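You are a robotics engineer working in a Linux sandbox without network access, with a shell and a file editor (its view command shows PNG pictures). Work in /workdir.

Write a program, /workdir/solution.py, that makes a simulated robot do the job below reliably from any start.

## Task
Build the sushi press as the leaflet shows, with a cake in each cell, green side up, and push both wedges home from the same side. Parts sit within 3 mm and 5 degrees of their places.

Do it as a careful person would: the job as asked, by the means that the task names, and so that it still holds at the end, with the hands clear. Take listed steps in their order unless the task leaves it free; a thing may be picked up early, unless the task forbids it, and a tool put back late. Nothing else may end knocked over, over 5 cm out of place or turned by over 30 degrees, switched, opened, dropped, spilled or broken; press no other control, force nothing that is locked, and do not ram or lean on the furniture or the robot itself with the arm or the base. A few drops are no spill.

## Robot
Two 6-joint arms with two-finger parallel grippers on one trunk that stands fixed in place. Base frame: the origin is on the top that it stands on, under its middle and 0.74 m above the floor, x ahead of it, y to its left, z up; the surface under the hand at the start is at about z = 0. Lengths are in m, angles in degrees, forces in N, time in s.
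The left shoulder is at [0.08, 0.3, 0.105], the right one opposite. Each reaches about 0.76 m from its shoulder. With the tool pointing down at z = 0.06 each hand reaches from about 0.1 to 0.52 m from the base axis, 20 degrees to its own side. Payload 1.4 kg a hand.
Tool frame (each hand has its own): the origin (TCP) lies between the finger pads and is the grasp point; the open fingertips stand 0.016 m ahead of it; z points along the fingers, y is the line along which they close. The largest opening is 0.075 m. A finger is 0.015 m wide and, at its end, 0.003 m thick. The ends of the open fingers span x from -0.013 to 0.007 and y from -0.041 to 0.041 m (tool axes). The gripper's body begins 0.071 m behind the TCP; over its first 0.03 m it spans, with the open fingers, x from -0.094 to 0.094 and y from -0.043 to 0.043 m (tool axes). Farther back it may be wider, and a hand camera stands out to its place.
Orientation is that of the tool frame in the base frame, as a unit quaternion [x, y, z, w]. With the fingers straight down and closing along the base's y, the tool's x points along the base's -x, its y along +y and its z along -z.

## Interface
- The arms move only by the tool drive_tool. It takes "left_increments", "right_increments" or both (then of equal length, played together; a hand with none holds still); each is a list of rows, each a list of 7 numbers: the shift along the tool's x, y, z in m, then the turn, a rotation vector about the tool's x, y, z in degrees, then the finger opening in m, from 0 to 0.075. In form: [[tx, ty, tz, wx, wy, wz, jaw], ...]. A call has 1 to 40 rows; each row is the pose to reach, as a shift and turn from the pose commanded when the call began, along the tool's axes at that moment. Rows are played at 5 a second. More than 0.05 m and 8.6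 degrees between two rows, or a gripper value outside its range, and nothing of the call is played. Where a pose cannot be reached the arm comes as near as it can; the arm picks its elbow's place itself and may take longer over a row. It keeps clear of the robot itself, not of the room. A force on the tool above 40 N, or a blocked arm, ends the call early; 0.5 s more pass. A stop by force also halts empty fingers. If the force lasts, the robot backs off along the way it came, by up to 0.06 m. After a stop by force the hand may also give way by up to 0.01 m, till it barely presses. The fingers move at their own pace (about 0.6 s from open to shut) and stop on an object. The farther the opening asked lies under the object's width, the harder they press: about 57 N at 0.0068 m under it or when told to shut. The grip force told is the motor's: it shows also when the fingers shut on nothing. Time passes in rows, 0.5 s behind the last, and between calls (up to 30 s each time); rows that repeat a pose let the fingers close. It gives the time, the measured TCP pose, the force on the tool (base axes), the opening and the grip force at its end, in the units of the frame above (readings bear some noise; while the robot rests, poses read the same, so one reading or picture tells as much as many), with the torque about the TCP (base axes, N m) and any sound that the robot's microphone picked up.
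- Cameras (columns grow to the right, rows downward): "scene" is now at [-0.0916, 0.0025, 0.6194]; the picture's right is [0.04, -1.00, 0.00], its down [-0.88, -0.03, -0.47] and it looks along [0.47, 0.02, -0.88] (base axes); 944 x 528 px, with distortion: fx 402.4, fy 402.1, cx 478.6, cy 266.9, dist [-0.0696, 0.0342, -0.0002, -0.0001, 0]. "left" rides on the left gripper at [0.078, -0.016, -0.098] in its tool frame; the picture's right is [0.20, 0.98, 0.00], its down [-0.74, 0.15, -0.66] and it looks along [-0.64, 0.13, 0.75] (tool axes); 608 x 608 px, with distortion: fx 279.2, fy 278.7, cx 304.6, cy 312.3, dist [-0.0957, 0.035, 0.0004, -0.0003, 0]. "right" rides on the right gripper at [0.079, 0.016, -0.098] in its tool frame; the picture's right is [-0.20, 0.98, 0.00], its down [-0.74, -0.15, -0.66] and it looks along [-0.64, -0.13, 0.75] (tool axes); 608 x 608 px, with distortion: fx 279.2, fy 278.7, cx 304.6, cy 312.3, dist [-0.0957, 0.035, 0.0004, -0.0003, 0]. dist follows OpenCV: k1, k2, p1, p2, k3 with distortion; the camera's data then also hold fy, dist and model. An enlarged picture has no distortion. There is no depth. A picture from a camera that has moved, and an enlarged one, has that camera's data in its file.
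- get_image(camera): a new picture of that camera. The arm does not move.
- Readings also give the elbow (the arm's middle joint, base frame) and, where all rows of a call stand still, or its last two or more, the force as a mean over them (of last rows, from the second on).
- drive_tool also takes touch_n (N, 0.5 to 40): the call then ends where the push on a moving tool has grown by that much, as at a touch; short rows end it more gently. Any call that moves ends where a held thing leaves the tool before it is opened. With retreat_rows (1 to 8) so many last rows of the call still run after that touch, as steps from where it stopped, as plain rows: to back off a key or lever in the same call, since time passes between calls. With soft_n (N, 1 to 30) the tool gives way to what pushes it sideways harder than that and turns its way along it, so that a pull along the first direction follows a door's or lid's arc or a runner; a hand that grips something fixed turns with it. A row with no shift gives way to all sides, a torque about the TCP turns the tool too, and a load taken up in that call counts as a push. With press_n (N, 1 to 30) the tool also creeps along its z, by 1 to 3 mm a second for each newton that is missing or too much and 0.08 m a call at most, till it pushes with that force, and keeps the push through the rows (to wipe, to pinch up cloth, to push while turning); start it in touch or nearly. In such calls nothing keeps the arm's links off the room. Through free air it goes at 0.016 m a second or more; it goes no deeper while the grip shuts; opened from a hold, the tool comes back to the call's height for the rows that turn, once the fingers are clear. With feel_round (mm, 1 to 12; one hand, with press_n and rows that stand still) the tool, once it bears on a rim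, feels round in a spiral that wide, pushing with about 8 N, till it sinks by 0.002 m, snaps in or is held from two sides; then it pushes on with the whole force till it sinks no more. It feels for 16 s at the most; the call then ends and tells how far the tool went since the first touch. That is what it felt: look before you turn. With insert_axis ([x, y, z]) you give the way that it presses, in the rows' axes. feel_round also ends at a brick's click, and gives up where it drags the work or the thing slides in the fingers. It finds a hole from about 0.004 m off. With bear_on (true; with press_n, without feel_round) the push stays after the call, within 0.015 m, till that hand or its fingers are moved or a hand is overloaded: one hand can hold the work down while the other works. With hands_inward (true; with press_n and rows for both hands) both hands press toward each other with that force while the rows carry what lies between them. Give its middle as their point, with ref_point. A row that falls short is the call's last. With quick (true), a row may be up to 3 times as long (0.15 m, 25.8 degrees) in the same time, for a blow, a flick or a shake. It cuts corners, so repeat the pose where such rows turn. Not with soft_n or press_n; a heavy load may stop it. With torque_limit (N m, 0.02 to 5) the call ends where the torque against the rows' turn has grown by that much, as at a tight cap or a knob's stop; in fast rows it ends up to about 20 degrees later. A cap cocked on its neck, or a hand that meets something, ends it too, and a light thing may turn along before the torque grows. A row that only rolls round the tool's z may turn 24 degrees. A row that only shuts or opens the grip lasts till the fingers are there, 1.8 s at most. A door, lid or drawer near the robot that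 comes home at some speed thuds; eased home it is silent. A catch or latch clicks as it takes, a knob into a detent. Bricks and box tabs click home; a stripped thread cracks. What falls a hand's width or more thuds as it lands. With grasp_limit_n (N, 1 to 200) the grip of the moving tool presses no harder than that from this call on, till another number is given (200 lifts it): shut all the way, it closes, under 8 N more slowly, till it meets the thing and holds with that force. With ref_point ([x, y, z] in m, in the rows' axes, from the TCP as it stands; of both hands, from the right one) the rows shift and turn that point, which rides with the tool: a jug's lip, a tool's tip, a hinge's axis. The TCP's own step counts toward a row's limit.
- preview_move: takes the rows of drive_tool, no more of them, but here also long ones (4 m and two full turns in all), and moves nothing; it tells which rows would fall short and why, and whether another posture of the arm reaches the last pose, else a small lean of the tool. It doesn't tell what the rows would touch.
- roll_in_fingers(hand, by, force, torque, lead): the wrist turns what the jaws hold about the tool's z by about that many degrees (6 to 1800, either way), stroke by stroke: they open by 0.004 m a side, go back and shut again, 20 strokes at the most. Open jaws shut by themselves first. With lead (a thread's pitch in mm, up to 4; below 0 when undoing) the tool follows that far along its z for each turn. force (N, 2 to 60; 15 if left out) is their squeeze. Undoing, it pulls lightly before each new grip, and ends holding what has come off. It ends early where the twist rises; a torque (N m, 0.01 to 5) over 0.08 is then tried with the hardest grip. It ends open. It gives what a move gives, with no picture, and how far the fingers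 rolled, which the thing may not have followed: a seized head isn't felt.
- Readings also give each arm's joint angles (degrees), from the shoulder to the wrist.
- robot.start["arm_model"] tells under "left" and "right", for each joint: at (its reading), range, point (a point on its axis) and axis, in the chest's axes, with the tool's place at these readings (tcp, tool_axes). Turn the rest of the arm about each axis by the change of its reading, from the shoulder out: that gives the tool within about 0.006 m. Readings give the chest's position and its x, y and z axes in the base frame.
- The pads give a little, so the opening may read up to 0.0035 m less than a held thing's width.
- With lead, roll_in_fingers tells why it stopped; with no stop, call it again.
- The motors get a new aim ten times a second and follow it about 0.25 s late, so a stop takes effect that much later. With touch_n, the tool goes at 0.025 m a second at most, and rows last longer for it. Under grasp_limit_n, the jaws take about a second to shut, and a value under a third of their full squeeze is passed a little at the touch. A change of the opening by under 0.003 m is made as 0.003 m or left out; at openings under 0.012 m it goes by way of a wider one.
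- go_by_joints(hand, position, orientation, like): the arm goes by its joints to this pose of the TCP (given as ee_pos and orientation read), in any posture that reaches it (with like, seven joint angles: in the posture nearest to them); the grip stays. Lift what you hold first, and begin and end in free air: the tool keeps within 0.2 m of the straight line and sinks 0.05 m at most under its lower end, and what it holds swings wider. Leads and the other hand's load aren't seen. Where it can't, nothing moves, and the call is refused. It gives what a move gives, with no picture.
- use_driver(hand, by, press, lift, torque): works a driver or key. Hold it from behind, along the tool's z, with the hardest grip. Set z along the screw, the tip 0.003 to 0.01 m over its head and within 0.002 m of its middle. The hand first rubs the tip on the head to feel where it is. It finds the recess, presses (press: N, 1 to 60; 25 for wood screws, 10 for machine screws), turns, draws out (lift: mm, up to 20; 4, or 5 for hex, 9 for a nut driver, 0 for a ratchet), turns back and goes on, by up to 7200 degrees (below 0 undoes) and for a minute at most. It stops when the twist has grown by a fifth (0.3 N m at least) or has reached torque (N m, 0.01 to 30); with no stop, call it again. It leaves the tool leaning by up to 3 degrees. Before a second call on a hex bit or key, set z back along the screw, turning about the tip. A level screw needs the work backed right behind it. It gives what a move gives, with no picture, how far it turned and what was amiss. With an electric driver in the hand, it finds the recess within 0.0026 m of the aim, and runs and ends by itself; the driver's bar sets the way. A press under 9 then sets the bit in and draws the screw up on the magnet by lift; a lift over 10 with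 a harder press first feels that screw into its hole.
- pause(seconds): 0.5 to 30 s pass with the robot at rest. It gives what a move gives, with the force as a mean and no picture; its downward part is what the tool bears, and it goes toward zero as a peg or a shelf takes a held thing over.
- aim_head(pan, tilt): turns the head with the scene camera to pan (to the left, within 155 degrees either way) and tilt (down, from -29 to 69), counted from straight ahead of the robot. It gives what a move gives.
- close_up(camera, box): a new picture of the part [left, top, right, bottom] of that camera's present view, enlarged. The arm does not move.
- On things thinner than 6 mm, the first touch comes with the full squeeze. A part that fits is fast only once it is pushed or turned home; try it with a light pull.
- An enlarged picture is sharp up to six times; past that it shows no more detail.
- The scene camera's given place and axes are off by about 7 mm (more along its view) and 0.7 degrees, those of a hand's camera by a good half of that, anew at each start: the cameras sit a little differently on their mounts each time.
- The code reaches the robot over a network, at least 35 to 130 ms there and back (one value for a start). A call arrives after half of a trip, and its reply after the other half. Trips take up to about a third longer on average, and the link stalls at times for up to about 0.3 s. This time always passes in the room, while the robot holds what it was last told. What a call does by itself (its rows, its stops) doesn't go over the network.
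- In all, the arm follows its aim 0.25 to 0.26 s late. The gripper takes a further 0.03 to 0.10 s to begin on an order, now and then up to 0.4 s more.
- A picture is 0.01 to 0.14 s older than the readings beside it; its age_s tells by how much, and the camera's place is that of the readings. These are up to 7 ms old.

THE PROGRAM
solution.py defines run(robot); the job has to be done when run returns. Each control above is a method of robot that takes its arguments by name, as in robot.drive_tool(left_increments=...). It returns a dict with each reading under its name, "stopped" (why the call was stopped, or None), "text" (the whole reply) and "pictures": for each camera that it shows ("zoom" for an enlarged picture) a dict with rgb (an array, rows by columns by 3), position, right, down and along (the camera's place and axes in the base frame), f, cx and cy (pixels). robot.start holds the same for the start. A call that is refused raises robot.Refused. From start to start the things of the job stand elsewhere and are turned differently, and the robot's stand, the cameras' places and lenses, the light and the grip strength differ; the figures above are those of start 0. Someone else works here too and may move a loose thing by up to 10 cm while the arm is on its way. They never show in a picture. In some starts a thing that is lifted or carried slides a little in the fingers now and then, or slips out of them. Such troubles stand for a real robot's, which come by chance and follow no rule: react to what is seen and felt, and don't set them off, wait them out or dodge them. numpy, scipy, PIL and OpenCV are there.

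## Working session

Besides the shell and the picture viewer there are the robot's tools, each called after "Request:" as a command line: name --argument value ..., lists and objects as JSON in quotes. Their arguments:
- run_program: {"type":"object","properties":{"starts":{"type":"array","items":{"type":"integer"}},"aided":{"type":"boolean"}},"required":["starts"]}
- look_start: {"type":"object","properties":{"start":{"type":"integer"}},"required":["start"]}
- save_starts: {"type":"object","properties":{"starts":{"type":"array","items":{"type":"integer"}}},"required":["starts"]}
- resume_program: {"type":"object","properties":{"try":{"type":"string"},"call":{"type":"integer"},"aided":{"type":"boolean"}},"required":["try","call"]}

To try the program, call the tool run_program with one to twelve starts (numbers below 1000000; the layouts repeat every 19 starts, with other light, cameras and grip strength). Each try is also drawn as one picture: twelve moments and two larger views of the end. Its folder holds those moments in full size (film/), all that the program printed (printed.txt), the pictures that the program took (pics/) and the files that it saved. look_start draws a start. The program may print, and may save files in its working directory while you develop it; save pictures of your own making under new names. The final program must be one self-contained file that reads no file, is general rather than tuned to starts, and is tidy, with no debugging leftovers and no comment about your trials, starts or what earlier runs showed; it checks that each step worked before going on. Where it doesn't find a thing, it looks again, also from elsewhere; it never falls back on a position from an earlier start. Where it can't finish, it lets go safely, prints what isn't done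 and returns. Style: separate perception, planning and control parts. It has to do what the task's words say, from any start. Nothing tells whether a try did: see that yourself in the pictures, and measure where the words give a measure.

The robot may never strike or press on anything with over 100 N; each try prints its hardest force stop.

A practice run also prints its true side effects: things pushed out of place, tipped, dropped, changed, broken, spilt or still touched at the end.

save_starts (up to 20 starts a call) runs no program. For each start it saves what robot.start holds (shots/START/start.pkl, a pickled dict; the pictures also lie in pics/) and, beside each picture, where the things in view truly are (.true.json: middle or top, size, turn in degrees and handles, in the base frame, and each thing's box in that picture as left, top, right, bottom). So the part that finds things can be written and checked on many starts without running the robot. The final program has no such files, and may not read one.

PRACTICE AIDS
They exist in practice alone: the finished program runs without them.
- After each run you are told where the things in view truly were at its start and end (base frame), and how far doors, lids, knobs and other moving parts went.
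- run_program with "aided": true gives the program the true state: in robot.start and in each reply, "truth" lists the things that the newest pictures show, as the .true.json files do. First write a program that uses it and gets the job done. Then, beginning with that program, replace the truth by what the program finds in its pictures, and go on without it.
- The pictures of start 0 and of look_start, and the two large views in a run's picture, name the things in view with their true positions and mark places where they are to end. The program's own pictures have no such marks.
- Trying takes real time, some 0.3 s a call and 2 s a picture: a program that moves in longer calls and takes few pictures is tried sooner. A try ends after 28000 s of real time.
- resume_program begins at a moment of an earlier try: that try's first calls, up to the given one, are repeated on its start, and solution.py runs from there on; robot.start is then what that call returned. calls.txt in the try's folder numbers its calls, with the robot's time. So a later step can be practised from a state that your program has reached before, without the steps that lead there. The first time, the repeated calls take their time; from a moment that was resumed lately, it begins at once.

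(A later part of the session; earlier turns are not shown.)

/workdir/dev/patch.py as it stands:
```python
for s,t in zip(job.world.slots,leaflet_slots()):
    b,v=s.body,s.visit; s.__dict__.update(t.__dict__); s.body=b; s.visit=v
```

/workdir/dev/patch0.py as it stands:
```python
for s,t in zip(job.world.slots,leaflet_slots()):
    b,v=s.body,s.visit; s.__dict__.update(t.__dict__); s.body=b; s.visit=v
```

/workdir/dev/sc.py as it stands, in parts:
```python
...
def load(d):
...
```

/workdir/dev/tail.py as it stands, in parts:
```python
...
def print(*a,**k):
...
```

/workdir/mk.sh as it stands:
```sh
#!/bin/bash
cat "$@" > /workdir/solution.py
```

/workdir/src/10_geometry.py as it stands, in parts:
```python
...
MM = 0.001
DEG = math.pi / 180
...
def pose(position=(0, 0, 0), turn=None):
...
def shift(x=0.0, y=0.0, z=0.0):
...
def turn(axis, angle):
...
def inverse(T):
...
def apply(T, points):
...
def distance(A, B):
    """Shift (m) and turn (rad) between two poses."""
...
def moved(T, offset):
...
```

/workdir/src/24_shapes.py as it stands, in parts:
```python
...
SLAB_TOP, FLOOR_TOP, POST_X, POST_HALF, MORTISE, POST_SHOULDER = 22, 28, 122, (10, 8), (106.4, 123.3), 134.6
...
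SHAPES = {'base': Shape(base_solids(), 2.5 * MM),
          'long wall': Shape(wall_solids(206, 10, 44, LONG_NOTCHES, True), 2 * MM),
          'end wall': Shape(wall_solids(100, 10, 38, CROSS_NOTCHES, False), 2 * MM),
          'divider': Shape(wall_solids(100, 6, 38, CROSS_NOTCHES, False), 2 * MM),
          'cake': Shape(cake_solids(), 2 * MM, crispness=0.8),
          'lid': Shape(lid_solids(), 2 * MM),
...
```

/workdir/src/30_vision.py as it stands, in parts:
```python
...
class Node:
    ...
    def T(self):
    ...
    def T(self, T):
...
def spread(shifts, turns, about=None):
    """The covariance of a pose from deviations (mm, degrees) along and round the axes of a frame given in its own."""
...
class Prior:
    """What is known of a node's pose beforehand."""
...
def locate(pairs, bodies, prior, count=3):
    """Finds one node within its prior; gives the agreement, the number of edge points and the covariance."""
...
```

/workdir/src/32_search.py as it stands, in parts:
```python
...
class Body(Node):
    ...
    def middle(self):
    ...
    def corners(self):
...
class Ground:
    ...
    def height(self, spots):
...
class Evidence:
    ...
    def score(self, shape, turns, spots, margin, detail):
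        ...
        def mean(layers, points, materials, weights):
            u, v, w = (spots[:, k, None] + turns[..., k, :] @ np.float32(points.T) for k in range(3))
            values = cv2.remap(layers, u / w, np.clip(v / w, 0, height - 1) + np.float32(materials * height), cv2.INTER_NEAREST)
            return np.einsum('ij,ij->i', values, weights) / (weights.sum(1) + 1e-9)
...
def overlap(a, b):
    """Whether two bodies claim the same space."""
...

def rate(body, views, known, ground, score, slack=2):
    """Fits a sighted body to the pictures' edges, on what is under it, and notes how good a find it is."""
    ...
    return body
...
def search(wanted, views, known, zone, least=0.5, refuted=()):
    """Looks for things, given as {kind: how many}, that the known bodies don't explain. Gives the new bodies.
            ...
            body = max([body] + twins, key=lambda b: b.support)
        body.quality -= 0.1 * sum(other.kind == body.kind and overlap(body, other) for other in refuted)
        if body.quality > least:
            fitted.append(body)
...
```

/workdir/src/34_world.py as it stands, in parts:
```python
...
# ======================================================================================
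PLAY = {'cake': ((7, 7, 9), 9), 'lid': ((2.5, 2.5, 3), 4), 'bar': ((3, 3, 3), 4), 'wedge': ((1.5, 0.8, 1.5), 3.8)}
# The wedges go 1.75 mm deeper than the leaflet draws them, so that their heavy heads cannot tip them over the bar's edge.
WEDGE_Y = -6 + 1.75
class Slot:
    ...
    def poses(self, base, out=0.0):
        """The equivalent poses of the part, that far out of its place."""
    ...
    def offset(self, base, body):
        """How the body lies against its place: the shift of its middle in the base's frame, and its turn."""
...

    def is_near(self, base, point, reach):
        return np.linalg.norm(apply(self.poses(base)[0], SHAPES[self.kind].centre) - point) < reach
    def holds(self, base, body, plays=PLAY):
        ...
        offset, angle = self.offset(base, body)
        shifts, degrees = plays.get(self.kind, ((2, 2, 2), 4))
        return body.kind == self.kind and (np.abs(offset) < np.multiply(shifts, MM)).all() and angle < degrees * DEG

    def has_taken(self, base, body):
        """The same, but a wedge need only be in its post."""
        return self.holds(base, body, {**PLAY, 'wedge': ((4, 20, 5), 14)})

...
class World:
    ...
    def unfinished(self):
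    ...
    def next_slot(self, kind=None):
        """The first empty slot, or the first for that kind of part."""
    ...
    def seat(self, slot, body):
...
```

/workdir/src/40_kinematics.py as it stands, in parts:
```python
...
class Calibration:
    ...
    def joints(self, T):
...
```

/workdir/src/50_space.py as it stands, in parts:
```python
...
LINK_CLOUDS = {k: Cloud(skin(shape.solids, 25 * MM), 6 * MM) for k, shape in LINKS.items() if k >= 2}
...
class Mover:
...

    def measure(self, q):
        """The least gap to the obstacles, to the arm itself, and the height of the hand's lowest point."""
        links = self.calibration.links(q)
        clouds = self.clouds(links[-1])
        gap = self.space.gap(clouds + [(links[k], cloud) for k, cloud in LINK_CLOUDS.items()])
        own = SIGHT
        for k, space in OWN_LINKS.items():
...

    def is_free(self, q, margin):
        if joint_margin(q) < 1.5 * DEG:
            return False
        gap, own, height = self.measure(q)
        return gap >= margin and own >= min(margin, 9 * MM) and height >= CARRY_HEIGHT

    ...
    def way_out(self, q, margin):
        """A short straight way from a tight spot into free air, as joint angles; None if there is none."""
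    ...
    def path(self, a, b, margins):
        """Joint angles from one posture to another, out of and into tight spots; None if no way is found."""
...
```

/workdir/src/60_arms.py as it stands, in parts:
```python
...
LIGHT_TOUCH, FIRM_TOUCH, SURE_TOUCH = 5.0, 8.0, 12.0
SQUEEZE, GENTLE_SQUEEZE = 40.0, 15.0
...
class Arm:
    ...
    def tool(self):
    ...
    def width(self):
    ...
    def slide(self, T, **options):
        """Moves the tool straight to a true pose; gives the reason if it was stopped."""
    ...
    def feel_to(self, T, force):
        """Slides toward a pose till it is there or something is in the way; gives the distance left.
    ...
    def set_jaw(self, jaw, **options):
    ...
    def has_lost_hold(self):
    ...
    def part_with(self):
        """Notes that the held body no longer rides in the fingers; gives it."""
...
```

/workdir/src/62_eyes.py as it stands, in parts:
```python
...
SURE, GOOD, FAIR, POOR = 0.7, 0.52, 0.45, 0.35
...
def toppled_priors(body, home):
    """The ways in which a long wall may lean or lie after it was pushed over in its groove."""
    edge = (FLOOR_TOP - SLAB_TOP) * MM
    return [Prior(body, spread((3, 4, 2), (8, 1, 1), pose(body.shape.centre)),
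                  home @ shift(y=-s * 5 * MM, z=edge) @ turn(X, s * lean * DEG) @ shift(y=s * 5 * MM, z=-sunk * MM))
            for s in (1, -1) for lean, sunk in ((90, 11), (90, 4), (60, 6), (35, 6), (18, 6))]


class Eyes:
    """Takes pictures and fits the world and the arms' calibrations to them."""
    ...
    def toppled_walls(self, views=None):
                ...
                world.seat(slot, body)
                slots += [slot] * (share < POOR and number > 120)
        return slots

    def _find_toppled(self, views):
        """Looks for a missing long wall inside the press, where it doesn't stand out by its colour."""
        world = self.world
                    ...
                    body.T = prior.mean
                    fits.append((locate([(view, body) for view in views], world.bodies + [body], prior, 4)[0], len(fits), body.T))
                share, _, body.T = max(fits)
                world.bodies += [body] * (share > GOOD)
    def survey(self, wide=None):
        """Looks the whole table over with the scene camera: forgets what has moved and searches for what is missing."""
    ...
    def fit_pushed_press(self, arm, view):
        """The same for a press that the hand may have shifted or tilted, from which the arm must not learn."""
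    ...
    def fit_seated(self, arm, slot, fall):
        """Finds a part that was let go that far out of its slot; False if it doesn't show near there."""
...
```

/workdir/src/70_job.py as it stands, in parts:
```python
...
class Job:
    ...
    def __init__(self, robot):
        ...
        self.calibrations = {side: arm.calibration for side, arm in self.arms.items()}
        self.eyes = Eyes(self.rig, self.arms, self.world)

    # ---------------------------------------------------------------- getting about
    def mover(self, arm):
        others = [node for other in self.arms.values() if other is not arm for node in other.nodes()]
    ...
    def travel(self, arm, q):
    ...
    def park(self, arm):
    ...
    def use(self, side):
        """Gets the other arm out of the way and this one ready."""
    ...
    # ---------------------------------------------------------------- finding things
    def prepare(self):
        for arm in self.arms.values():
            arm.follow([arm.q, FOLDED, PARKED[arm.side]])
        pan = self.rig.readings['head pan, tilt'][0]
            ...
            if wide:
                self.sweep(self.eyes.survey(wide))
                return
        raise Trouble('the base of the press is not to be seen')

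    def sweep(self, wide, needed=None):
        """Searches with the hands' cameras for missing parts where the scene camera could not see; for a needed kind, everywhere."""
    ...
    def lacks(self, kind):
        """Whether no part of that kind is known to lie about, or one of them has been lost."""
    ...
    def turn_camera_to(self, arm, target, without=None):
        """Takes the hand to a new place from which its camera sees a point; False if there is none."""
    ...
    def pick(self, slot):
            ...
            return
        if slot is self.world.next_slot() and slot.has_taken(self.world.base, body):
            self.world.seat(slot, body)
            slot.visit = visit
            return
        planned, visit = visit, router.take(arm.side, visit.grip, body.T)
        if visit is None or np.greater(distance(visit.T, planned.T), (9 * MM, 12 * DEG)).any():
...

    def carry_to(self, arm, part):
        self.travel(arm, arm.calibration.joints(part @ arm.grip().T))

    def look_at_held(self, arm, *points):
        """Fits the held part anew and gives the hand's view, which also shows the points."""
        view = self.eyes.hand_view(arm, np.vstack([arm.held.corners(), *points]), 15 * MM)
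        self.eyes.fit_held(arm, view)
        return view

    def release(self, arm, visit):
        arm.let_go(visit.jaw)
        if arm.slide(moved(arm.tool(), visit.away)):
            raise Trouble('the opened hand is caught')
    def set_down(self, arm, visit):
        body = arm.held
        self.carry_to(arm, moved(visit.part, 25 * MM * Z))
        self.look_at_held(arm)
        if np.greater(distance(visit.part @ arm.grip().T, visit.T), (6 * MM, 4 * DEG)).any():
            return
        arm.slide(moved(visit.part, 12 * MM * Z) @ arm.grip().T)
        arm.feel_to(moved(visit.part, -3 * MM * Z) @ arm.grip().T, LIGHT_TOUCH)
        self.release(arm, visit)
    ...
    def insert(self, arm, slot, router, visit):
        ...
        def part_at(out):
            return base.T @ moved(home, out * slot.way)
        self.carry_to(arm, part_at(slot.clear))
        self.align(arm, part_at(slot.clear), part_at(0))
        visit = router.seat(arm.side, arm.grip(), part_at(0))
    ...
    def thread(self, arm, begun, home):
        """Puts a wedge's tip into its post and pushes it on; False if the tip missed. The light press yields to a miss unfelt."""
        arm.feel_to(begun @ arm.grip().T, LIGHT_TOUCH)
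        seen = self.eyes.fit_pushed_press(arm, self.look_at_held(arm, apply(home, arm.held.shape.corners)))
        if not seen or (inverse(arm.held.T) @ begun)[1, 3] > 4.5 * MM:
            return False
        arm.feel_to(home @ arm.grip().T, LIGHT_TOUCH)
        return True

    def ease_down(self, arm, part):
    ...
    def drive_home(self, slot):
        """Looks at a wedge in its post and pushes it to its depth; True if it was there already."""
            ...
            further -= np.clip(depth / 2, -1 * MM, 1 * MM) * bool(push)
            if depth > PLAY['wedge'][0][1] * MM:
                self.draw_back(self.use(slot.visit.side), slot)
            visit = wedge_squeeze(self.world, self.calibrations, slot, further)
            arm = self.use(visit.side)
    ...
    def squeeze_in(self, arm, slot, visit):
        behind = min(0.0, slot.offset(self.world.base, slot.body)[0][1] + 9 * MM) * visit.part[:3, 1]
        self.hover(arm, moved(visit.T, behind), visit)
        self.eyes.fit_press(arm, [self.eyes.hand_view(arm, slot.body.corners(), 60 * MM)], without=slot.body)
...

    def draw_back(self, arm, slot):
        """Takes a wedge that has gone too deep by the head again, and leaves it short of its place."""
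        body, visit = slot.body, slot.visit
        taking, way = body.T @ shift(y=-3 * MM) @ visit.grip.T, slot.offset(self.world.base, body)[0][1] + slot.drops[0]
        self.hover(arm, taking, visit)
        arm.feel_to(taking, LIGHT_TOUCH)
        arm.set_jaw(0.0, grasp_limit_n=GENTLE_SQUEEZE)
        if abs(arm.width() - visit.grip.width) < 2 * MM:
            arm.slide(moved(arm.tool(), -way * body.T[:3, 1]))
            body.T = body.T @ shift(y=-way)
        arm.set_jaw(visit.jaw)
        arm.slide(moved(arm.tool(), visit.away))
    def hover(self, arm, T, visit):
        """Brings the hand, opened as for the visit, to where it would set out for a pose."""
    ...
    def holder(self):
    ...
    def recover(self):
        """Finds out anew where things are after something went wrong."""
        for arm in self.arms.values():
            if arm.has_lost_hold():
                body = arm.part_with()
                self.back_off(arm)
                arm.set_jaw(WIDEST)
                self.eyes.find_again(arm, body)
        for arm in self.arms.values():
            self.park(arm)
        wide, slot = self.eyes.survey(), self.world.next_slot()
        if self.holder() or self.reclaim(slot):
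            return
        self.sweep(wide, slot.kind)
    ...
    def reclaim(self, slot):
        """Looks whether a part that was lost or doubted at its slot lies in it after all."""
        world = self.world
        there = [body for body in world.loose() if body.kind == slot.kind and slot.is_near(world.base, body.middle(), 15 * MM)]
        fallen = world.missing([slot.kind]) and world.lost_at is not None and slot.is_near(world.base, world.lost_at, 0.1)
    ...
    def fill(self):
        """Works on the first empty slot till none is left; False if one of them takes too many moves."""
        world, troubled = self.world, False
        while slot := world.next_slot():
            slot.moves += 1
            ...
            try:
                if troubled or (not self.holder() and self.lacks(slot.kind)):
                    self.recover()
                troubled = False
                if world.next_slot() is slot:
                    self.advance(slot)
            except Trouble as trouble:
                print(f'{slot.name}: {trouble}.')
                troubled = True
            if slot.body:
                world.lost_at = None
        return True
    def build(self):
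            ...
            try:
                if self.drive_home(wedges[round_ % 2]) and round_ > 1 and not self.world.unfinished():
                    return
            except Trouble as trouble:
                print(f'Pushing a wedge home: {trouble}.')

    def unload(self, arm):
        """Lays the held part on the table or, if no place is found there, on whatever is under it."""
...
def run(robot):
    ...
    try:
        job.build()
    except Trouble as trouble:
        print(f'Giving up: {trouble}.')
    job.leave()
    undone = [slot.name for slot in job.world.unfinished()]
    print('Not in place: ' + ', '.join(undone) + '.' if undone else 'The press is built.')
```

```bash
cd /workdir && awk '{n=substr($3,2)+0} n>=36 && n<=53' runs/048_start34/dev.txt | grep -v " q[01]" | cut -c1-160; echo; awk '{n=substr($3,2)+0} n>=44 && n<=59' runs/048_start32/dev.txt | grep "held\|feel_to\|press" | cut -c1-160; for f in runs/04[58]_*/dev.txt; do grep -m2 "seated" $f | sed 's/.*seated//' | cut -c1-50 | tr '\n' ' '; echo; done
```

```text
 269  107 #36       drive left 5 [ 7.2 -0.3 28.5] {'touch_n': 5.0} F [-0.3  1.2  0.9] w 27.6   
 269  109 #36     feel_to left 1.4 [-0.9 -0.7  0.9] 0.2 deg
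 269  109 #37       drive left 2 [1.1 0.1 4. ] {'touch_n': 5.0} F [-1.   0.1 -0.1] w 27.6   
 269  110 #37     feel_to left 2.6 [-2.  -1.3  1.1] 0.2 deg
 271  112 #39     shut {'grasp_limit_n': 40.0} w 9.5 N 36.2
 273  113 #41     held True 0.78/155 moved [-1.   0.7 -0.4 -0.2  0.2 -0.1] w 9.5 err [ 1.9 -6.6  0. ] yaw 92/-87 tilt 1/0
 275  113 #42     check False 0.76/617 [0. 0. 0. 0. 0. 0.]
 275  113 #42 PUT left w10 tilt 15 cam-low jaw 20 g0.0 c0.2 drop 0.0 at [407.9   7.9  62.4]
 282  121 #46     held True 0.81/156 moved [ 0.   0.   0.1  0.1  0.  -0. ] w 9.5 err [-1.7 -7.8 -0.3] yaw 90/-90 tilt 0/0
 283  121 #46     press left True 0.58/364 cam moved [ 0.3  0.  -0.9  0.1  0.4  0. ] mount [-1.8  1.3 -0.9] sd [0.7 0.8 1.3]
 284  121 #47       drive left 2 [-0.9 -0.9  0.6] {'touch_n': 8.0} F [ 1.6 -0.7  0.3] w 9.5   
 284  122 #47     feel_to left 1.9 [-0.5  1.2 -1.3] 0.4 deg
 284  122 #48       drive left 2 [-0.7  0.2 -0.4] {'touch_n': 8.0} F [-1.5  0.7 -0.4] w 9.5   
 284  123 #48     feel_to left 0.9 [ 0.3 -0.3  0.8] 0.1 deg
 285  123 #49       drive left 4 [ 5.3 -0.2 18.9] {'touch_n': 8.0} F [ 1.4 -1.2  0.8] w 9.5 stopped in row 4 (left hand): the force on the tool changed by as mu
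 286  125 #50       drive left 2 [ 4.5 -1.   2.7] {'touch_n': 12.8} F [ 1.1 -1.7  5.2] w 9.5   
 286  126 #50     feel_to left 4.0 [ 1.4 -2.   3.1] 0.9 deg
 288  130 #53     press left True 0.52/745 cam moved [-0.7  0.   0.7 -0.  -0.2  0.1] mount [-1.8  1.2 -0.8] sd [0.7 0.8 1.3]
 289  130 #53     seated True 0.79/313 [ 3.4 -0.4  3.6] TRUE [ 5. -0.  3.] 1.0 deg err [-0.7 -6.   0.6] yaw 89/-90 tilt 1/2

 278  132 #47     held True 0.72/218 moved [-0.4 -1.2  0.   0.1  0.1  0.3] w 9.4 err [ 3.6 -1.9 -0.4] yaw 93/-87 tilt 0/0
 290  145 #53     held True 0.69/214 moved [ 0.2 -0.   0.1 -0.   0.3  0.1] w 9.4 err [ 5.1 -1.  -1.2] yaw -90/90 tilt 0/0
 291  145 #53     press right True 0.56/706 cam moved [-0.3  0.4 -0.2  0.1 -0.1 -0. ] mount [-1.4 -2.8  2.5] sd [0.7 1.  0.9]
 292  147 #54     feel_to left 0.4 [-0.2  0.3  0.1] 0.2 deg
 294  150 #56     feel_to left 2.3 [0.  0.1 2.3] 0.3 deg
 296  153 #59     press right True 0.55/757 cam moved [ 0.1  0.2  0.4 -0.   0.   0.1] mount [-1.4 -2.9  2.7] sd [0.7 1.  0.8]
 True 0.79/306 [ 0.6 -0.3  2.3] TRUE [0.9 0.  3. ]  True 0.78/419 [ 1.5 -0.3  2.9] TRUE [0.9 0.  3. ] 
 True 0.76/340 [ 0.  -0.2  0.4] TRUE [ 1. -0.  0.]  True 0.72/377 [-1.   0.4  0.6] TRUE [-1.  0.  0.] 
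 True 0.79/299 [-0.5 -0.5  0.5] TRUE [-0.2  0.   0  True 0.83/308 [-1.  -0.1  0.6] TRUE [-0.8 -0.   0 
 True 0.84/297 [0.6 0.3 0.1] TRUE [1. 0. 0.] 0.8 d  True 0.83/301 [-0.   0.3  0.4] TRUE [1. 0. 0.] 0. 
 True 0.61/205 [0.2 0.3 0. ] TRUE [ 0. -0.  0.] 0.  True 0.79/255 [-0.1  0.2 -0.1] TRUE [1. 0. 0.] 0. 
 True 0.82/235 [-0.2  0.1  0.3] TRUE [ 0. -0.  0.]  True 0.80/275 [-0.2 -0.1  0.5] TRUE [1. 0. 0.] 0. 
 True 0.84/282 [-0.7 -0.   0.3] TRUE [ 0. -0.  0.]  True 0.85/297 [ 0.7 -0.1  0.4] TRUE [1. 0. 0.] 0. 
 True 0.78/239 [-0.4  0.2  0.2] TRUE [-0.1  0.2 -0  True 0.78/290 [ 0.  -0.1  0.4] TRUE [ 0.1 -0.2 -0 
 True 0.84/247 [1.  0.5 0.3] TRUE [ 0. -0.  0.] 0.  True 0.77/321 [ 0.1  0.2 -0.4] TRUE [0. 0. 0.] 0. 
 True 0.75/293 [0.7 0.6 0. ] TRUE [ 0.6  1.  -0. ]  True 0.77/276 [-0.1  0.  -0. ] TRUE [ 0.4 -0.  -0 
 True 0.79/287 [-0.6  0.4 -0.3] TRUE [-1. -0.  0.]  True 0.77/289 [-0.2 -0.2  0.4] TRUE [-0. -0.  0.] 
 True 0.81/381 [-0.2 -0.1  0.3] TRUE [ 0. -0.  0.]  True 0.85/389 [ 0.6 -0.2  0.2] TRUE [ 0. -0.  0.] 
 True 0.76/266 [-0.1  0.2  0.4] TRUE [-1. -0.  0.]  True 0.78/298 [0.4 0.  0.2] TRUE [0. 0. 0.] 0.7 d 
 True 0.84/316 [0.  0.3 0.3] TRUE [-0.6 -0.  -0. ]  True 0.80/317 [ 0.1 -0.2  0.1] TRUE [ 0.6  0.  -0 
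 True 0.58/339 [0.2 0.1 3.7] TRUE [ 2. -0.  3.] 1.  True 0.64/366 [-0.9 -0.2  5. ] TRUE [ 2. -0.  3.] 
 True 0.43/361 [ 0.6  0.  -0. ] TRUE [ 0.8 -0.3  0  True 0.80/307 [ 0.5  0.  -0. ] TRUE [ 0.4 -0.5  0 
 True 0.79/313 [ 3.4 -0.4  3.6] TRUE [ 5. -0.  3.]  True 0.74/332 [ 0.7 -0.4  2. ] TRUE [ 5. -0.  3.] 

 True 0.73/342 [ 0.3 -0.4  0.4] TRUE [0.7 0.  0. ]  True 0.80/295 [0.1 0.2 0.1] TRUE [ 0.3 -0.1  0. ] 
 True 0.81/291 [-0.1 -0.1 -0.2] TRUE [-0.1  0.1  0  True 0.78/324 [0.6 0.1 0.2] TRUE [ 0.1 -0.1  0. ] 
```

```bash
cd /workdir && cat > dev/ss.py <<'E'
import re,glob,sys,collections,numpy as np
np.set_printoptions(precision=1,suppress=True,linewidth=200)
D=collections.defaultdict(list)
for f in sorted(glob.glob('runs/*/dev.txt')):
    if int(f[5:8])<int(sys.argv[1]): continue
    kind=None
    for l in open(f):
        m=re.search(r'PICK (?:left |right |far |near |middle )?(long wall|end wall|divider|cake|lid|bar|wedge)',l)
        if m: kind=m.group(1)
        m=re.search(r'#(\d+) +seated (\w+) ([\d.]+)/\d+ \[(.*?)\] TRUE \[(.*?)\] ([\d.]+) deg',l)
        if m and kind!='wedge': D[kind].append((f[5:-8],int(m.group(1)),m.group(2),np.array(m.group(4).split(),float),np.array(m.group(5).split(),float),float(m.group(6))))
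for k,v in D.items():
    ok=[x for x in v if abs(x[4][2])<1.2 and x[2]=='True' and np.abs(x[4]).max()<8]; bad=[x for x in v if abs(x[4][2])>=1.2 and np.abs(x[4]).max()<20]
    o=np.array([np.r_[x[3],x[5]] for x in ok]); print(k,len(ok),'min',o.min(0),'q1',np.percentile(o,2,axis=0),'q98',np.percentile(o,98,axis=0),'max',o.max(0))
    print('   bad z est/true',' '.join('%.1f/%.0f'%(x[3][2],x[4][2]) for x in bad)[:400])
E
python3 dev/ss.py 36
```

```text
long wall 71 min [-1.2 -0.5 -2.5  0.1] q1 [-1.1 -0.5 -1.4  0.1] q98 [0.8 0.6 0.8 1. ] max [1.  0.6 0.9 1.6]
   bad z est/true 2.3/3 2.9/3 1.1/3 3.7/3 5.0/3 3.6/3 2.0/3
end wall 83 min [-2.5 -1.7 -0.9  0. ] q1 [-2.2 -1.5 -0.6  0.1] q98 [1.8 0.7 1.6 5.8] max [2.5 0.8 1.8 7. ]
   bad z est/true 5.5/16 5.1/16 6.3/9 6.9/9 8.3/10 7.4/10 8.2/10 8.7/10 8.4/10 7.4/10 9.0/10 2.6/10 7.5/10 9.0/10 9.7/10 3.4/10 7.0/10 9.1/10
divider 69 min [-0.5 -1.2 -0.8  0.1] q1 [-0.4 -1.1 -0.4  0.1] q98 [0.9 0.3 1.5 0.6] max [0.9 0.3 2.  0.8]
   bad z est/true 
cake 101 min [-1.8 -2.5 -1.9  0.3] q1 [-1.3 -2.1 -1.3  0.3] q98 [2.2 2.  0.5 2.9] max [2.5 3.1 0.9 3.5]
   bad z est/true 
lid 33 min [-1.2 -1.1 -0.7  0.2] q1 [-1.1 -1.  -0.6  0.3] q98 [0.9 1.4 0.6 1. ] max [0.9 1.7 0.6 1. ]
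   bad z est/true 
bar 31 min [-0.8 -1.  -1.8  0.1] q1 [-0.7 -1.  -1.7  0.2] q98 [0.8 0.7 1.2 1.3] max [1.  0.8 1.9 1.7]
   bad z est/true 3.3/4 2.1/4
```

```bash
cd /workdir && python3 - <<'E'
import sys; sys.path.insert(0,'dev'); from ed import *
sub('src/32_search.py','''            values = cv2.remap(layers, u / w,''','''            w = np.maximum(w, np.float32(1e-3))
            values = cv2.remap(layers, u / w,''')
sub('src/34_world.py',"""PLAY = {'cake': ((7, 7, 9), 9), 'lid': ((2.5, 2.5, 3), 4), 'bar': ((3, 3, 3), 4), 'wedge': ((1.5, 0.8, 1.5), 3.8)}
""","""# How far a part in its place may show from it: along, across and above (mm), and turned (degrees).
PLAY = {'long wall': ((2, 2, 1.3), 4), 'end wall': ((2, 2, 2), 4), 'divider': ((2, 2, 2), 4), 'cake': ((7, 7, 9), 9),
        'lid': ((2.5, 2.5, 3), 4), 'bar': ((3, 3, 3), 4), 'wedge': ((1.5, 0.8, 1.5), 3.8)}
""",'''        shifts, degrees = plays.get(self.kind, ((2, 2, 2), 4))
''','''        offset[2] = max(offset[2], offset[2] / 2)
        shifts, degrees = plays[self.kind]
''',"'wedge': ((4, 20, 5), 14)","'wedge': ((4, 30, 8), 25)",
'''    def is_near(self''','''    def top(self, base):
        """The middle of the part's uppermost face, were it in its place."""
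        shape = SHAPES[self.kind]
        return apply(self.poses(base)[0], shape.corners[shape.corners[:, 2] > shape.high[2] - 1 * MM].mean(0))

    def is_near(self''')
sub('src/50_space.py','''    def measure(self, q):
        """The least gap to the obstacles, to the arm itself, and the height of the hand's lowest point."""
        links = self.calibration.links(q)
        clouds = self.clouds(links[-1])
        gap = self.space.gap(clouds + [(links[k], cloud) for k, cloud in LINK_CLOUDS.items()])
''','''    def measure(self, q, sag=0.0):
        """The least gap to the obstacles, were the load to hang lower by `sag`; that to the arm itself; the lowest point's height."""
        links = self.calibration.links(q)
        clouds = self.clouds(links[-1])
        sagged = [(moved(clouds[-1][0], -sag * Z), self.load[1])] if self.load and sag else []
        gap = self.space.gap(clouds + sagged + [(links[k], cloud) for k, cloud in LINK_CLOUDS.items()])
''','''        gap, own, height = self.measure(q)
        return gap >= margin''','''        gap, own, height = self.measure(q, 1.8 * margin)
        return gap >= margin''','''    def is_free(self, q, margin):
''','''    def is_free(self, q, margin):
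        """Whether a posture is one for travelling in: well above the table, with room all round and more under a load."""
''')
sub('src/62_eyes.py','''    edge = (FLOOR_TOP - SLAB_TOP) * MM
    return [Prior(body, spread((3, 4, 2), (8, 1, 1), pose(body.shape.centre)),
                  home @ shift(y=-s * 5 * MM, z=edge) @ turn(X, s * lean * DEG) @ shift(y=s * 5 * MM, z=-sunk * MM))
            for s in (1, -1) for lean, sunk in ((90, 11), (90, 4), (60, 6), (35, 6), (18, 6))]
''','''    middle, edge = pose(body.shape.centre), (FLOOR_TOP - SLAB_TOP) * MM
    over = [shift(y=-s * 5 * MM, z=edge) @ turn(X, s * lean * DEG) @ shift(y=s * 5 * MM, z=-sunk * MM)
            for s in (1, -1) for lean, sunk in ((90, 11), (90, 4), (60, 6), (35, 6), (18, 6))]
    off = [shift(y=-s * out * MM, z=(height - SLAB_TOP) * MM) @ turn(X, s * lean * DEG) @ inverse(middle)
           for s in (1, -1) for lean, out, height in ((130, 38, 18), (120, 43, 15), (150, 33, 21))]
    return [Prior(body, spread((3, 4, 2), (8, 1, 1), middle), home @ T) for T in over + off]
''','''        """Looks for a missing long wall inside the press, where it doesn't stand out by its colour."""''',
'''        """Looks for a missing long wall in the press or leaning on it, where it doesn't stand out by its colour."""''',
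'''                    fits.append((locate([(view, body) for view in views], world.bodies + [body], prior, 4)[0], len(fits), body.T))
''','''                    share = locate([(view, body) for view in views], world.bodies + [body], prior, 4)[0]
                    fits.append((share - times_refuted(body, world.refuted) / 10, len(fits), body.T))
''')
sub('src/32_search.py','''        body.quality -= 0.1 * sum(other.kind == body.kind and overlap(body, other) for other in refuted)
''','''        body.quality -= times_refuted(body, refuted) / 10
''','''def rate(body,''','''def times_refuted(body, refuted):
    return sum(other.kind == body.kind and overlap(body, other) for other in refuted)


def rate(body,''')
sub('src/70_job.py','''        self.eyes = Eyes(self.rig, self.arms, self.world)
''','''        self.eyes, self.troubled = Eyes(self.rig, self.arms, self.world), False
''','''    def prepare(self):
        for arm''','''    def prepare(self):
        """Takes the arms out of the scene camera's way and finds the things on the table."""
        for arm''','''                self.sweep(self.eyes.survey(wide))
                return
''','''                with self.step('Looking for the parts'):
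                    self.sweep(self.eyes.survey(wide))
                return
''','''    # ---------------------------------------------------------------- getting about
''','''    @contextlib.contextmanager
    def step(self, name):
        """A step that may go wrong; the table is then looked over before the next one."""
        try:
            yield
        except Trouble as trouble:
            print(f'{name}: {trouble}.')
            self.troubled = True

    # ---------------------------------------------------------------- getting about
''','''        world, troubled = self.world, False
''','''        world = self.world
''','''            try:
                if troubled or (not self.holder() and self.lacks(slot.kind)):
                    self.recover()
                troubled = False
                if world.next_slot() is slot:
                    self.advance(slot)
            except Trouble as trouble:
                print(f'{slot.name}: {trouble}.')
                troubled = True
''','''            with self.step(f'The {slot.name}'):
                if self.troubled or (not self.holder() and self.lacks(slot.kind)):
                    self.recover()
                self.troubled = False
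                if world.next_slot() is slot:
                    self.advance(slot)
''','''            try:
                if self.drive_home(wedges[round_ % 2]) and round_ > 1 and not self.world.unfinished():
                    return
            except Trouble as trouble:
                print(f'Pushing a wedge home: {trouble}.')
''','''            with self.step('Pushing a wedge home'):
                if self.drive_home(wedges[round_ % 2]) and round_ > 1 and not self.world.unfinished():
                    return
''','''                try:
                    if arm.has_lost_hold():
                        arm.part_with()
                    if not arm.held:
                        self.park(arm)
                        break
                    self.unload(arm)
                except Trouble as trouble:
                    print(f'Clearing the {arm.side} hand: {trouble}.')
''','''                with self.step(f'Clearing the {arm.side} hand'):
                    if arm.has_lost_hold():
                        arm.part_with()
                    if not arm.held:
                        self.park(arm)
                        break
                    self.unload(arm)
''','''    try:
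        job.build()
    except Trouble as trouble:
        print(f'Giving up: {trouble}.')
''','''    with job.step('Giving up'):
        job.build()
''','''        if slot is self.world.next_slot() and slot.has_taken(self.world.base, body):
''','''        if body.kind != 'long wall' and slot is self.world.next_slot() and slot.has_taken(self.world.base, body):
''','''    def carry_to(self, arm, part):
        self.travel(arm, arm.calibration.joints(part @ arm.grip().T))
''','''    def carry_to(self, arm, part):
        """Carries the held part to a pose; False if a look before the last stretch shows that it has slid in the fingers."""
        planned = part @ arm.grip().T
        way = self.mover(arm).way_out(arm.calibration.joints(planned), 10 * MM)
        if way and len(way) > 1:
            self.travel(arm, way[-1])
            self.look_at_held(arm)
            if np.greater(distance(part @ arm.grip().T, planned), (5 * MM, 4 * DEG)).any():
                return False
        self.travel(arm, arm.calibration.joints(part @ arm.grip().T))
        return True
''','''        self.carry_to(arm, moved(visit.part, 25 * MM * Z))
        self.look_at_held(arm)
        if np.greater(distance(visit.part @ arm.grip().T, visit.T), (6 * MM, 4 * DEG)).any():
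            return
        arm.slide(moved(visit.part, 12 * MM * Z) @ arm.grip().T)
''','''        if not self.carry_to(arm, moved(visit.part, 15 * MM * Z)):
            return
''','''        self.carry_to(arm, part_at(slot.clear))
        self.align''','''        if not self.carry_to(arm, part_at(slot.clear)):
            return
        self.align''','''        seen = self.eyes.fit_pushed_press(arm, self.look_at_held(arm, apply(home, arm.held.shape.corners)))
        if not seen or (inverse(arm.held.T) @ begun)[1, 3] > 4.5 * MM:
            return False
        arm.feel_to(home @ arm.grip().T, LIGHT_TOUCH)
        return True
''','''        view = self.look_at_held(arm, apply(home, arm.held.shape.corners))
        reckoned = arm.held.T[2, 3]
        if not self.eyes.fit_pushed_press(arm, view) or (inverse(arm.held.T) @ begun)[1, 3] > 4.5 * MM:
            return False
        on_bar = home[2, 3] - 0.3 * MM - np.clip(arm.held.T[2, 3] - reckoned, -1 * MM, 2 * MM)
        for part in (begun, home):
            arm.feel_to(moved(part, (on_bar - part[2, 3]) * Z) @ arm.grip().T, LIGHT_TOUCH)
        return True
''','''        """Puts a wedge's tip into its post and pushes it on; False if the tip missed. The light press yields to a miss unfelt."""
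''','''        """Puts a wedge's tip into its post and slides it on along the bar; False if the tip missed.

        The light press yields to a miss unfelt, so this is told from a picture.
        """
''','''            self.world.seat(slot, body)
            if not attempt or self.turn_camera_to(arm, body.middle() + body.shape.centre[2] * Z, body):
                seen = self.eyes.fit_seated(arm, slot, slot.visit.drop or 0.0)
            if seen''','''            if attempt and not self.turn_camera_to(arm, slot.top(self.world.base), body):
                break
            self.world.seat(slot, body)
            seen = self.eyes.fit_seated(arm, slot, slot.visit.drop or 0.0)
            if seen''','''            if depth > PLAY['wedge'][0][1] * MM:
                self.draw_back(self.use(slot.visit.side), slot)
''','''            if not -19 * MM < depth < PLAY['wedge'][0][1] * MM:
                self.reset_wedge(self.use(slot.visit.side), slot)
''','''        behind = min(0.0, slot.offset(self.world.base, slot.body)[0][1] + 9 * MM) * visit.part[:3, 1]
''','''        behind = np.clip(slot.offset(self.world.base, slot.body)[0][1] + 9 * MM, -11 * MM, 0) * visit.part[:3, 1]
''','''    def draw_back(self, arm, slot):
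        """Takes a wedge that has gone too deep by the head again, and leaves it short of its place."""
        body, visit = slot.body, slot.visit
        taking, way = body.T @ shift(y=-3 * MM) @ visit.grip.T, slot.offset(self.world.base, body)[0][1] + slot.drops[0]
        self.hover(arm, taking, visit)
        arm.feel_to(taking, LIGHT_TOUCH)
        arm.set_jaw(0.0, grasp_limit_n=GENTLE_SQUEEZE)
        if abs(arm.width() - visit.grip.width) < 2 * MM:
            arm.slide(moved(arm.tool(), -way * body.T[:3, 1]))
            body.T = body.T @ shift(y=-way)
''','''    def reset_wedge(self, arm, slot):
        """Takes a wedge that is too deep or too far out by the head again, and leaves it just short of its place."""
        base, body, visit = self.world.base, slot.body, slot.visit
        grip, depth = shift(y=-3 * MM) @ visit.grip.T, slot.offset(base, body)[0][1]
        self.hover(arm, body.T @ grip, visit)
        arm.feel_to(body.T @ grip, LIGHT_TOUCH)
        arm.set_jaw(0.0, grasp_limit_n=GENTLE_SQUEEZE)
        if abs(arm.width() - visit.grip.width) < 2 * MM:
            for along in (depth, -slot.drops[0]):
                body.T = slot.poses(base)[0] @ shift(y=along)
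                arm.feel_to(body.T @ grip, LIGHT_TOUCH)
''')
E
head -20 src/10_geometry.py; grep -n "def in_sight" -A14 src/*.py
```

```text
import functools
import itertools
import math

import cv2
import numpy as np
from scipy import ndimage
from scipy.spatial import ConvexHull
from scipy.spatial.transform import Rotation

# ======================================================================================
# Geometry
# ======================================================================================
MM = 0.001
DEG = math.pi / 180
X, Y, Z = np.eye(3)


def unit(v):
    v = np.asarray(v, float)
src/30_vision.py:200:def in_sight(eye, points, nodes, grow):
src/30_vision.py-201-    """Which points the nodes, grown by that much, leave in sight of the eye."""
src/30_vision.py-202-    seen = np.ones(len(points), bool)
src/30_vision.py-203-    for node in in_the_way(nodes, eye, points):
src/30_vision.py-204-        seen[seen] = node.shape.entry(node.T, eye, points[seen], grow)[0] > 1
src/30_vision.py-205-    return seen
src/30_vision.py-206-
src/30_vision.py-207-
src/30_vision.py-208-def sample(image, pixels):
src/30_vision.py-209-    grid = pixels.reshape(len(pixels), -1, 2).astype(np.float32)
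src/30_vision.py-210-    values = cv2.remap(image, grid, None, cv2.INTER_LINEAR, borderMode=cv2.BORDER_REPLICATE)
src/30_vision.py-211-    return values.reshape(*pixels.shape[:-1], *image.shape[2:])
src/30_vision.py-212-
src/30_vision.py-213-
src/30_vision.py-214-EDGE_RADIUS = 0.6 * MM
```

```bash
cd /workdir && sed -i '1i import contextlib' src/10_geometry.py && ./mk.sh src/*.py dev/tail.py && python3 -c "import solution" && echo "job.troubled=False" >> dev/patch0.py && cp dev/patch0.py dev/patch.py && echo "/workdir/runs/048_start37 209" > dev/resume.txt
```

```text
(no output)
```

Request:
resume_program --try "048_start37" --call 209 --aided true

```text
start 37: the program ran to its end; ended at 539 s after 16 calls; force stops 0; side effects: none; picture: runs/049_start37/film.png
truly, at the start (base frame, m): sushi press base middle [0.377, -0.033, 0.07], turned -87.0 degrees; long mould wall middle [0.266, 0.296, 0.03], turned -93.0 degrees; thick end wall middle [0.432, 0.404, 0.027], turned 1.0 degrees; thin divider middle [0.426, 0.316, 0.027], turned -3.0 degrees; long mould wall middle [0.324, 0.292, 0.03], turned -93.0 degrees; thick end wall middle [0.487, 0.118, 0.023], turned -77.0 degrees; thin divider middle [0.422, 0.257, 0.027], turned -3.0 degrees; knotweed sushi cake middle [0.201, -0.101, 0.015], turned -82.0 degrees; knotweed sushi cake middle [0.257, -0.326, 0.023], turned -92.0 degrees; knotweed sushi cake middle [0.147, -0.191, 0.015], turned 143.0 degrees; pressing lid middle [0.343, -0.304, 0.027], turned -90.0 degrees; cross bar middle [0.279, -0.519, 0.007], turned 155.0 degrees; wedge middle [0.486, -0.136, 0.01], turned 54.0 degrees; wedge middle [0.473, -0.347, 0.018], turned -123.0 degrees; sushi mould board middle [0.366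, 0.29, 0.008], turned -93.0 degrees; sushi cake board middle [0.365, -0.342, 0.004], turned -90.0 degrees
truly, at the end (base frame, m): sushi press base middle [0.377, -0.033, 0.07], turned -87.0 degrees; long mould wall middle [0.41, -0.031, 0.044], turned 93.0 degrees; thick end wall middle [0.158, -0.033, 0.019], turned 30.0 degrees; thin divider middle [0.426, 0.316, 0.027], turned -3.0 degrees; long mould wall middle [0.306, -0.035, 0.018], turned 93.0 degrees; thick end wall middle [0.487, 0.118, 0.023], turned -77.0 degrees; thin divider middle [0.422, 0.257, 0.027], turned -3.0 degrees; knotweed sushi cake middle [0.201, -0.101, 0.015], turned -82.0 degrees; knotweed sushi cake middle [0.257, -0.326, 0.023], turned -92.0 degrees; knotweed sushi cake middle [0.147, -0.191, 0.015], turned 143.0 degrees; pressing lid middle [0.343, -0.304, 0.027], turned -90.0 degrees; cross bar middle [0.279, -0.519, 0.007], turned 155.0 degrees; wedge middle [0.486, -0.136, 0.01], turned 54.0 degrees; wedge middle [0.473, -0.347, 0.018], turned -123.0 degrees; blue tea bowl middle [0.027, -0.77, 0.023], turned -90.0 degrees; blue tea bowl middle [0.123, -0.738, 0.023], turned -90.0 degrees
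Traceback (most recent call last):
  File "solution.py", line 3229, in run
    try: _run(robot)
         ~~~~^^^^^^^
  File "solution.py", line 3086, in run
    job.build()
    ~~~~~~~~~^^
  File "solution.py", line 3053, in build
    if not self.fill():
           ~~~~~~~~~^^
  File "solution.py", line 3040, in fill
    self.recover()
    ~~~~~~~~~~~~^^
  File "solution.py", line 2999, in recover
    wide, slot = self.eyes.survey(), self.world.next_slot()
                 ~~~~~~~~~~~~~~~~^^
  File "solution.py", line 3147, in g
    r=f(s,*a,**k)
  File "solution.py", line 2394, in survey
    self._find_toppled(views)
    ~~~~~~~~~~~~~~~~~~^^^^^^^
  File "solution.py", line 2370, in _find_toppled
    world.bodies += [body] * (share > GOOD)
                    ~~~~~~~^~~~~~~~~~~~~~~~
TypeError: can't multiply sequence by non-int of type 'numpy.bool'

JUDGE FAIL near long wall [ -2. -38. -26.] t130; left end wall [-59. 118. -24.] t5; right end wall [ -97. -219.  -28.] t0; left divider [-259.   60.  -20.] t0; right divider [-315.   60.  -20.] t0; middle cake unseen; left cake unseen; right cake unseen; lid [269. -48. -50.] t0; bar [ 480. -123.  -96.] t0; lef wedges 107.7 107.7
```

```bash
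cd /workdir && grep -n "\] \* (" src/*.py | cut -c1-170; python3 - <<'E'
import sys; sys.path.insert(0,'dev'); from ed import *
sub('src/62_eyes.py','''                world.bodies += [body] * (share > GOOD)
''','''                if share > GOOD:
                    world.bodies.append(body)
''','''                slots += [slot] * (share < POOR and number > 120)
''','''                if share < POOR and number > 120:
                    slots.append(slot)
''')
E
./mk.sh src/*.py dev/tail.py && python3 -c "import solution"
```

```text
src/20_solids.py:52:        self.planes = np.array([np.vstack([s.planes] + [s.planes[:1]] * (most - len(s.planes))) for s in solids])
src/30_vision.py:246:        return shape.points[self.index] + EDGE_RADIUS * shape.convex[self.index, None] * (shown - axis)
src/30_vision.py:260:        front, across = self.facing.argmax(1), along[:, ::-1] * (1, -1)
src/30_vision.py:280:        self.across = along[:, ::-1] * (1, -1)
src/32_search.py:53:            heights = np.maximum(heights, eye[2] * (1 - body.shape.entry(body.T, eye, spots)[0]))
src/50_space.py:32:            stack.append(np.concatenate([planes] + [planes[:, :1]] * (most - planes.shape[1]), 1))
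src/62_eyes.py:116:            self.world.home = T[:3, 3] * (1, 1, 0)
src/62_eyes.py:151:                slots += [slot] * (share < POOR and number > 120)
src/62_eyes.py:165:                world.bodies += [body] * (share > GOOD)
src/62_eyes.py:297:        bar.T = before @ shift(x=(inverse(before) @ bar.T)[0, 3] * (share > GOOD and number > 60))
```

Request:
resume_program --try "048_start37" --call 209 --aided true

```text
start 37: the program ran to its end; ended at 964 s after 337 calls; force stops 0; side effects: sushi side0 on the floor; sushi side1 on the floor; picture: runs/050_start37/film.png
truly, at the start (base frame, m): sushi press base middle [0.377, -0.033, 0.07], turned -87.0 degrees; long mould wall middle [0.266, 0.296, 0.03], turned -93.0 degrees; thick end wall middle [0.432, 0.404, 0.027], turned 1.0 degrees; thin divider middle [0.426, 0.316, 0.027], turned -3.0 degrees; long mould wall middle [0.324, 0.292, 0.03], turned -93.0 degrees; thick end wall middle [0.487, 0.118, 0.023], turned -77.0 degrees; thin divider middle [0.422, 0.257, 0.027], turned -3.0 degrees; knotweed sushi cake middle [0.201, -0.101, 0.015], turned -82.0 degrees; knotweed sushi cake middle [0.257, -0.326, 0.023], turned -92.0 degrees; knotweed sushi cake middle [0.147, -0.191, 0.015], turned 143.0 degrees; pressing lid middle [0.343, -0.304, 0.027], turned -90.0 degrees; cross bar middle [0.279, -0.519, 0.007], turned 155.0 degrees; wedge middle [0.486, -0.136, 0.01], turned 54.0 degrees; wedge middle [0.473, -0.347, 0.018], turned -123.0 degrees; sushi mould board middle [0.366, 0.29, 0.008], turned -93.0 degrees; sushi cake board middle [0.365, -0.342, 0.004], turned -90.0 degrees
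truly, at the end (base frame, m): sushi press base middle [0.377, -0.033, 0.07], turned -87.0 degrees; long mould wall middle [-0.419, 0.633, -0.718], turned 0.0 degrees; thick end wall middle [0.158, -0.033, 0.019], turned 30.0 degrees; thin divider middle [0.426, 0.316, 0.027], turned -3.0 degrees; long mould wall middle [-0.223, 0.763, -0.735], turned 38.0 degrees; thick end wall middle [0.189, 0.065, 0.019], turned -35.0 degrees; thin divider middle [0.422, 0.257, 0.027], turned -3.0 degrees; knotweed sushi cake middle [0.201, -0.101, 0.015], turned -82.0 degrees; knotweed sushi cake middle [0.257, -0.326, 0.023], turned -92.0 degrees; knotweed sushi cake middle [0.147, -0.191, 0.015], turned 143.0 degrees; pressing lid middle [0.343, -0.304, 0.027], turned -90.0 degrees; cross bar middle [0.279, -0.519, 0.007], turned 155.0 degrees; wedge middle [0.486, -0.136, 0.01], turned 54.0 degrees; wedge middle [0.473, -0.347, 0.018], turned -123.0 degrees; blue tea bowl middle [0.027, -0.77, 0.023], turned -90.0 degrees; blue tea bowl middle [0.123, -0.738, 0.023], turned -90.0 degrees
The near long wall stuck short of its place.
The left end wall stuck short of its place.
The left end wall: a long wall does not show in its groove.
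The left end wall: the press is not to be seen.
The left end wall: the press is not to be seen.
The left end wall: the press is not to be seen.
The left end wall: the press is not to be seen.
The left end wall: the press is not to be seen.
The left end wall: the press is not to be seen.
The left end wall: the press is not to be seen.
The left end wall: the press is not to be seen.
The left end wall: the press is not to be seen.
The left end wall: the press is not to be seen.
The left end wall: the press is not to be seen.
The left end wall: the press is not to be seen.
The left end wall: the press is not to be seen.
The left end wall: the press is not to be seen.
The left end wall: the press is not to be seen.
The left end wall: the press is not to be seen.
The left end wall: the press is not to be seen.
The left end wall: the press is not to be seen.
Not in place: left end wall, right end wall, left divider, right divider, middle cake, left cake, right cake, lid, bar, left wedge, right wedge.
JUDGE FAIL far long wall [-826. -591. -779.] t90; near long wall [-826. -525. -779.] t90; left end wall [ -22. -183.  -28.] t0; right end wall [ -97. -219.  -28.] t0; left divider [-259.   60.  -20.] t0; right divider [-315.   60.  -20.] t0; middle cake unseen; left cake unseen; right cake unseen; lid [269. -4 wedges 107.7 107.7
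```

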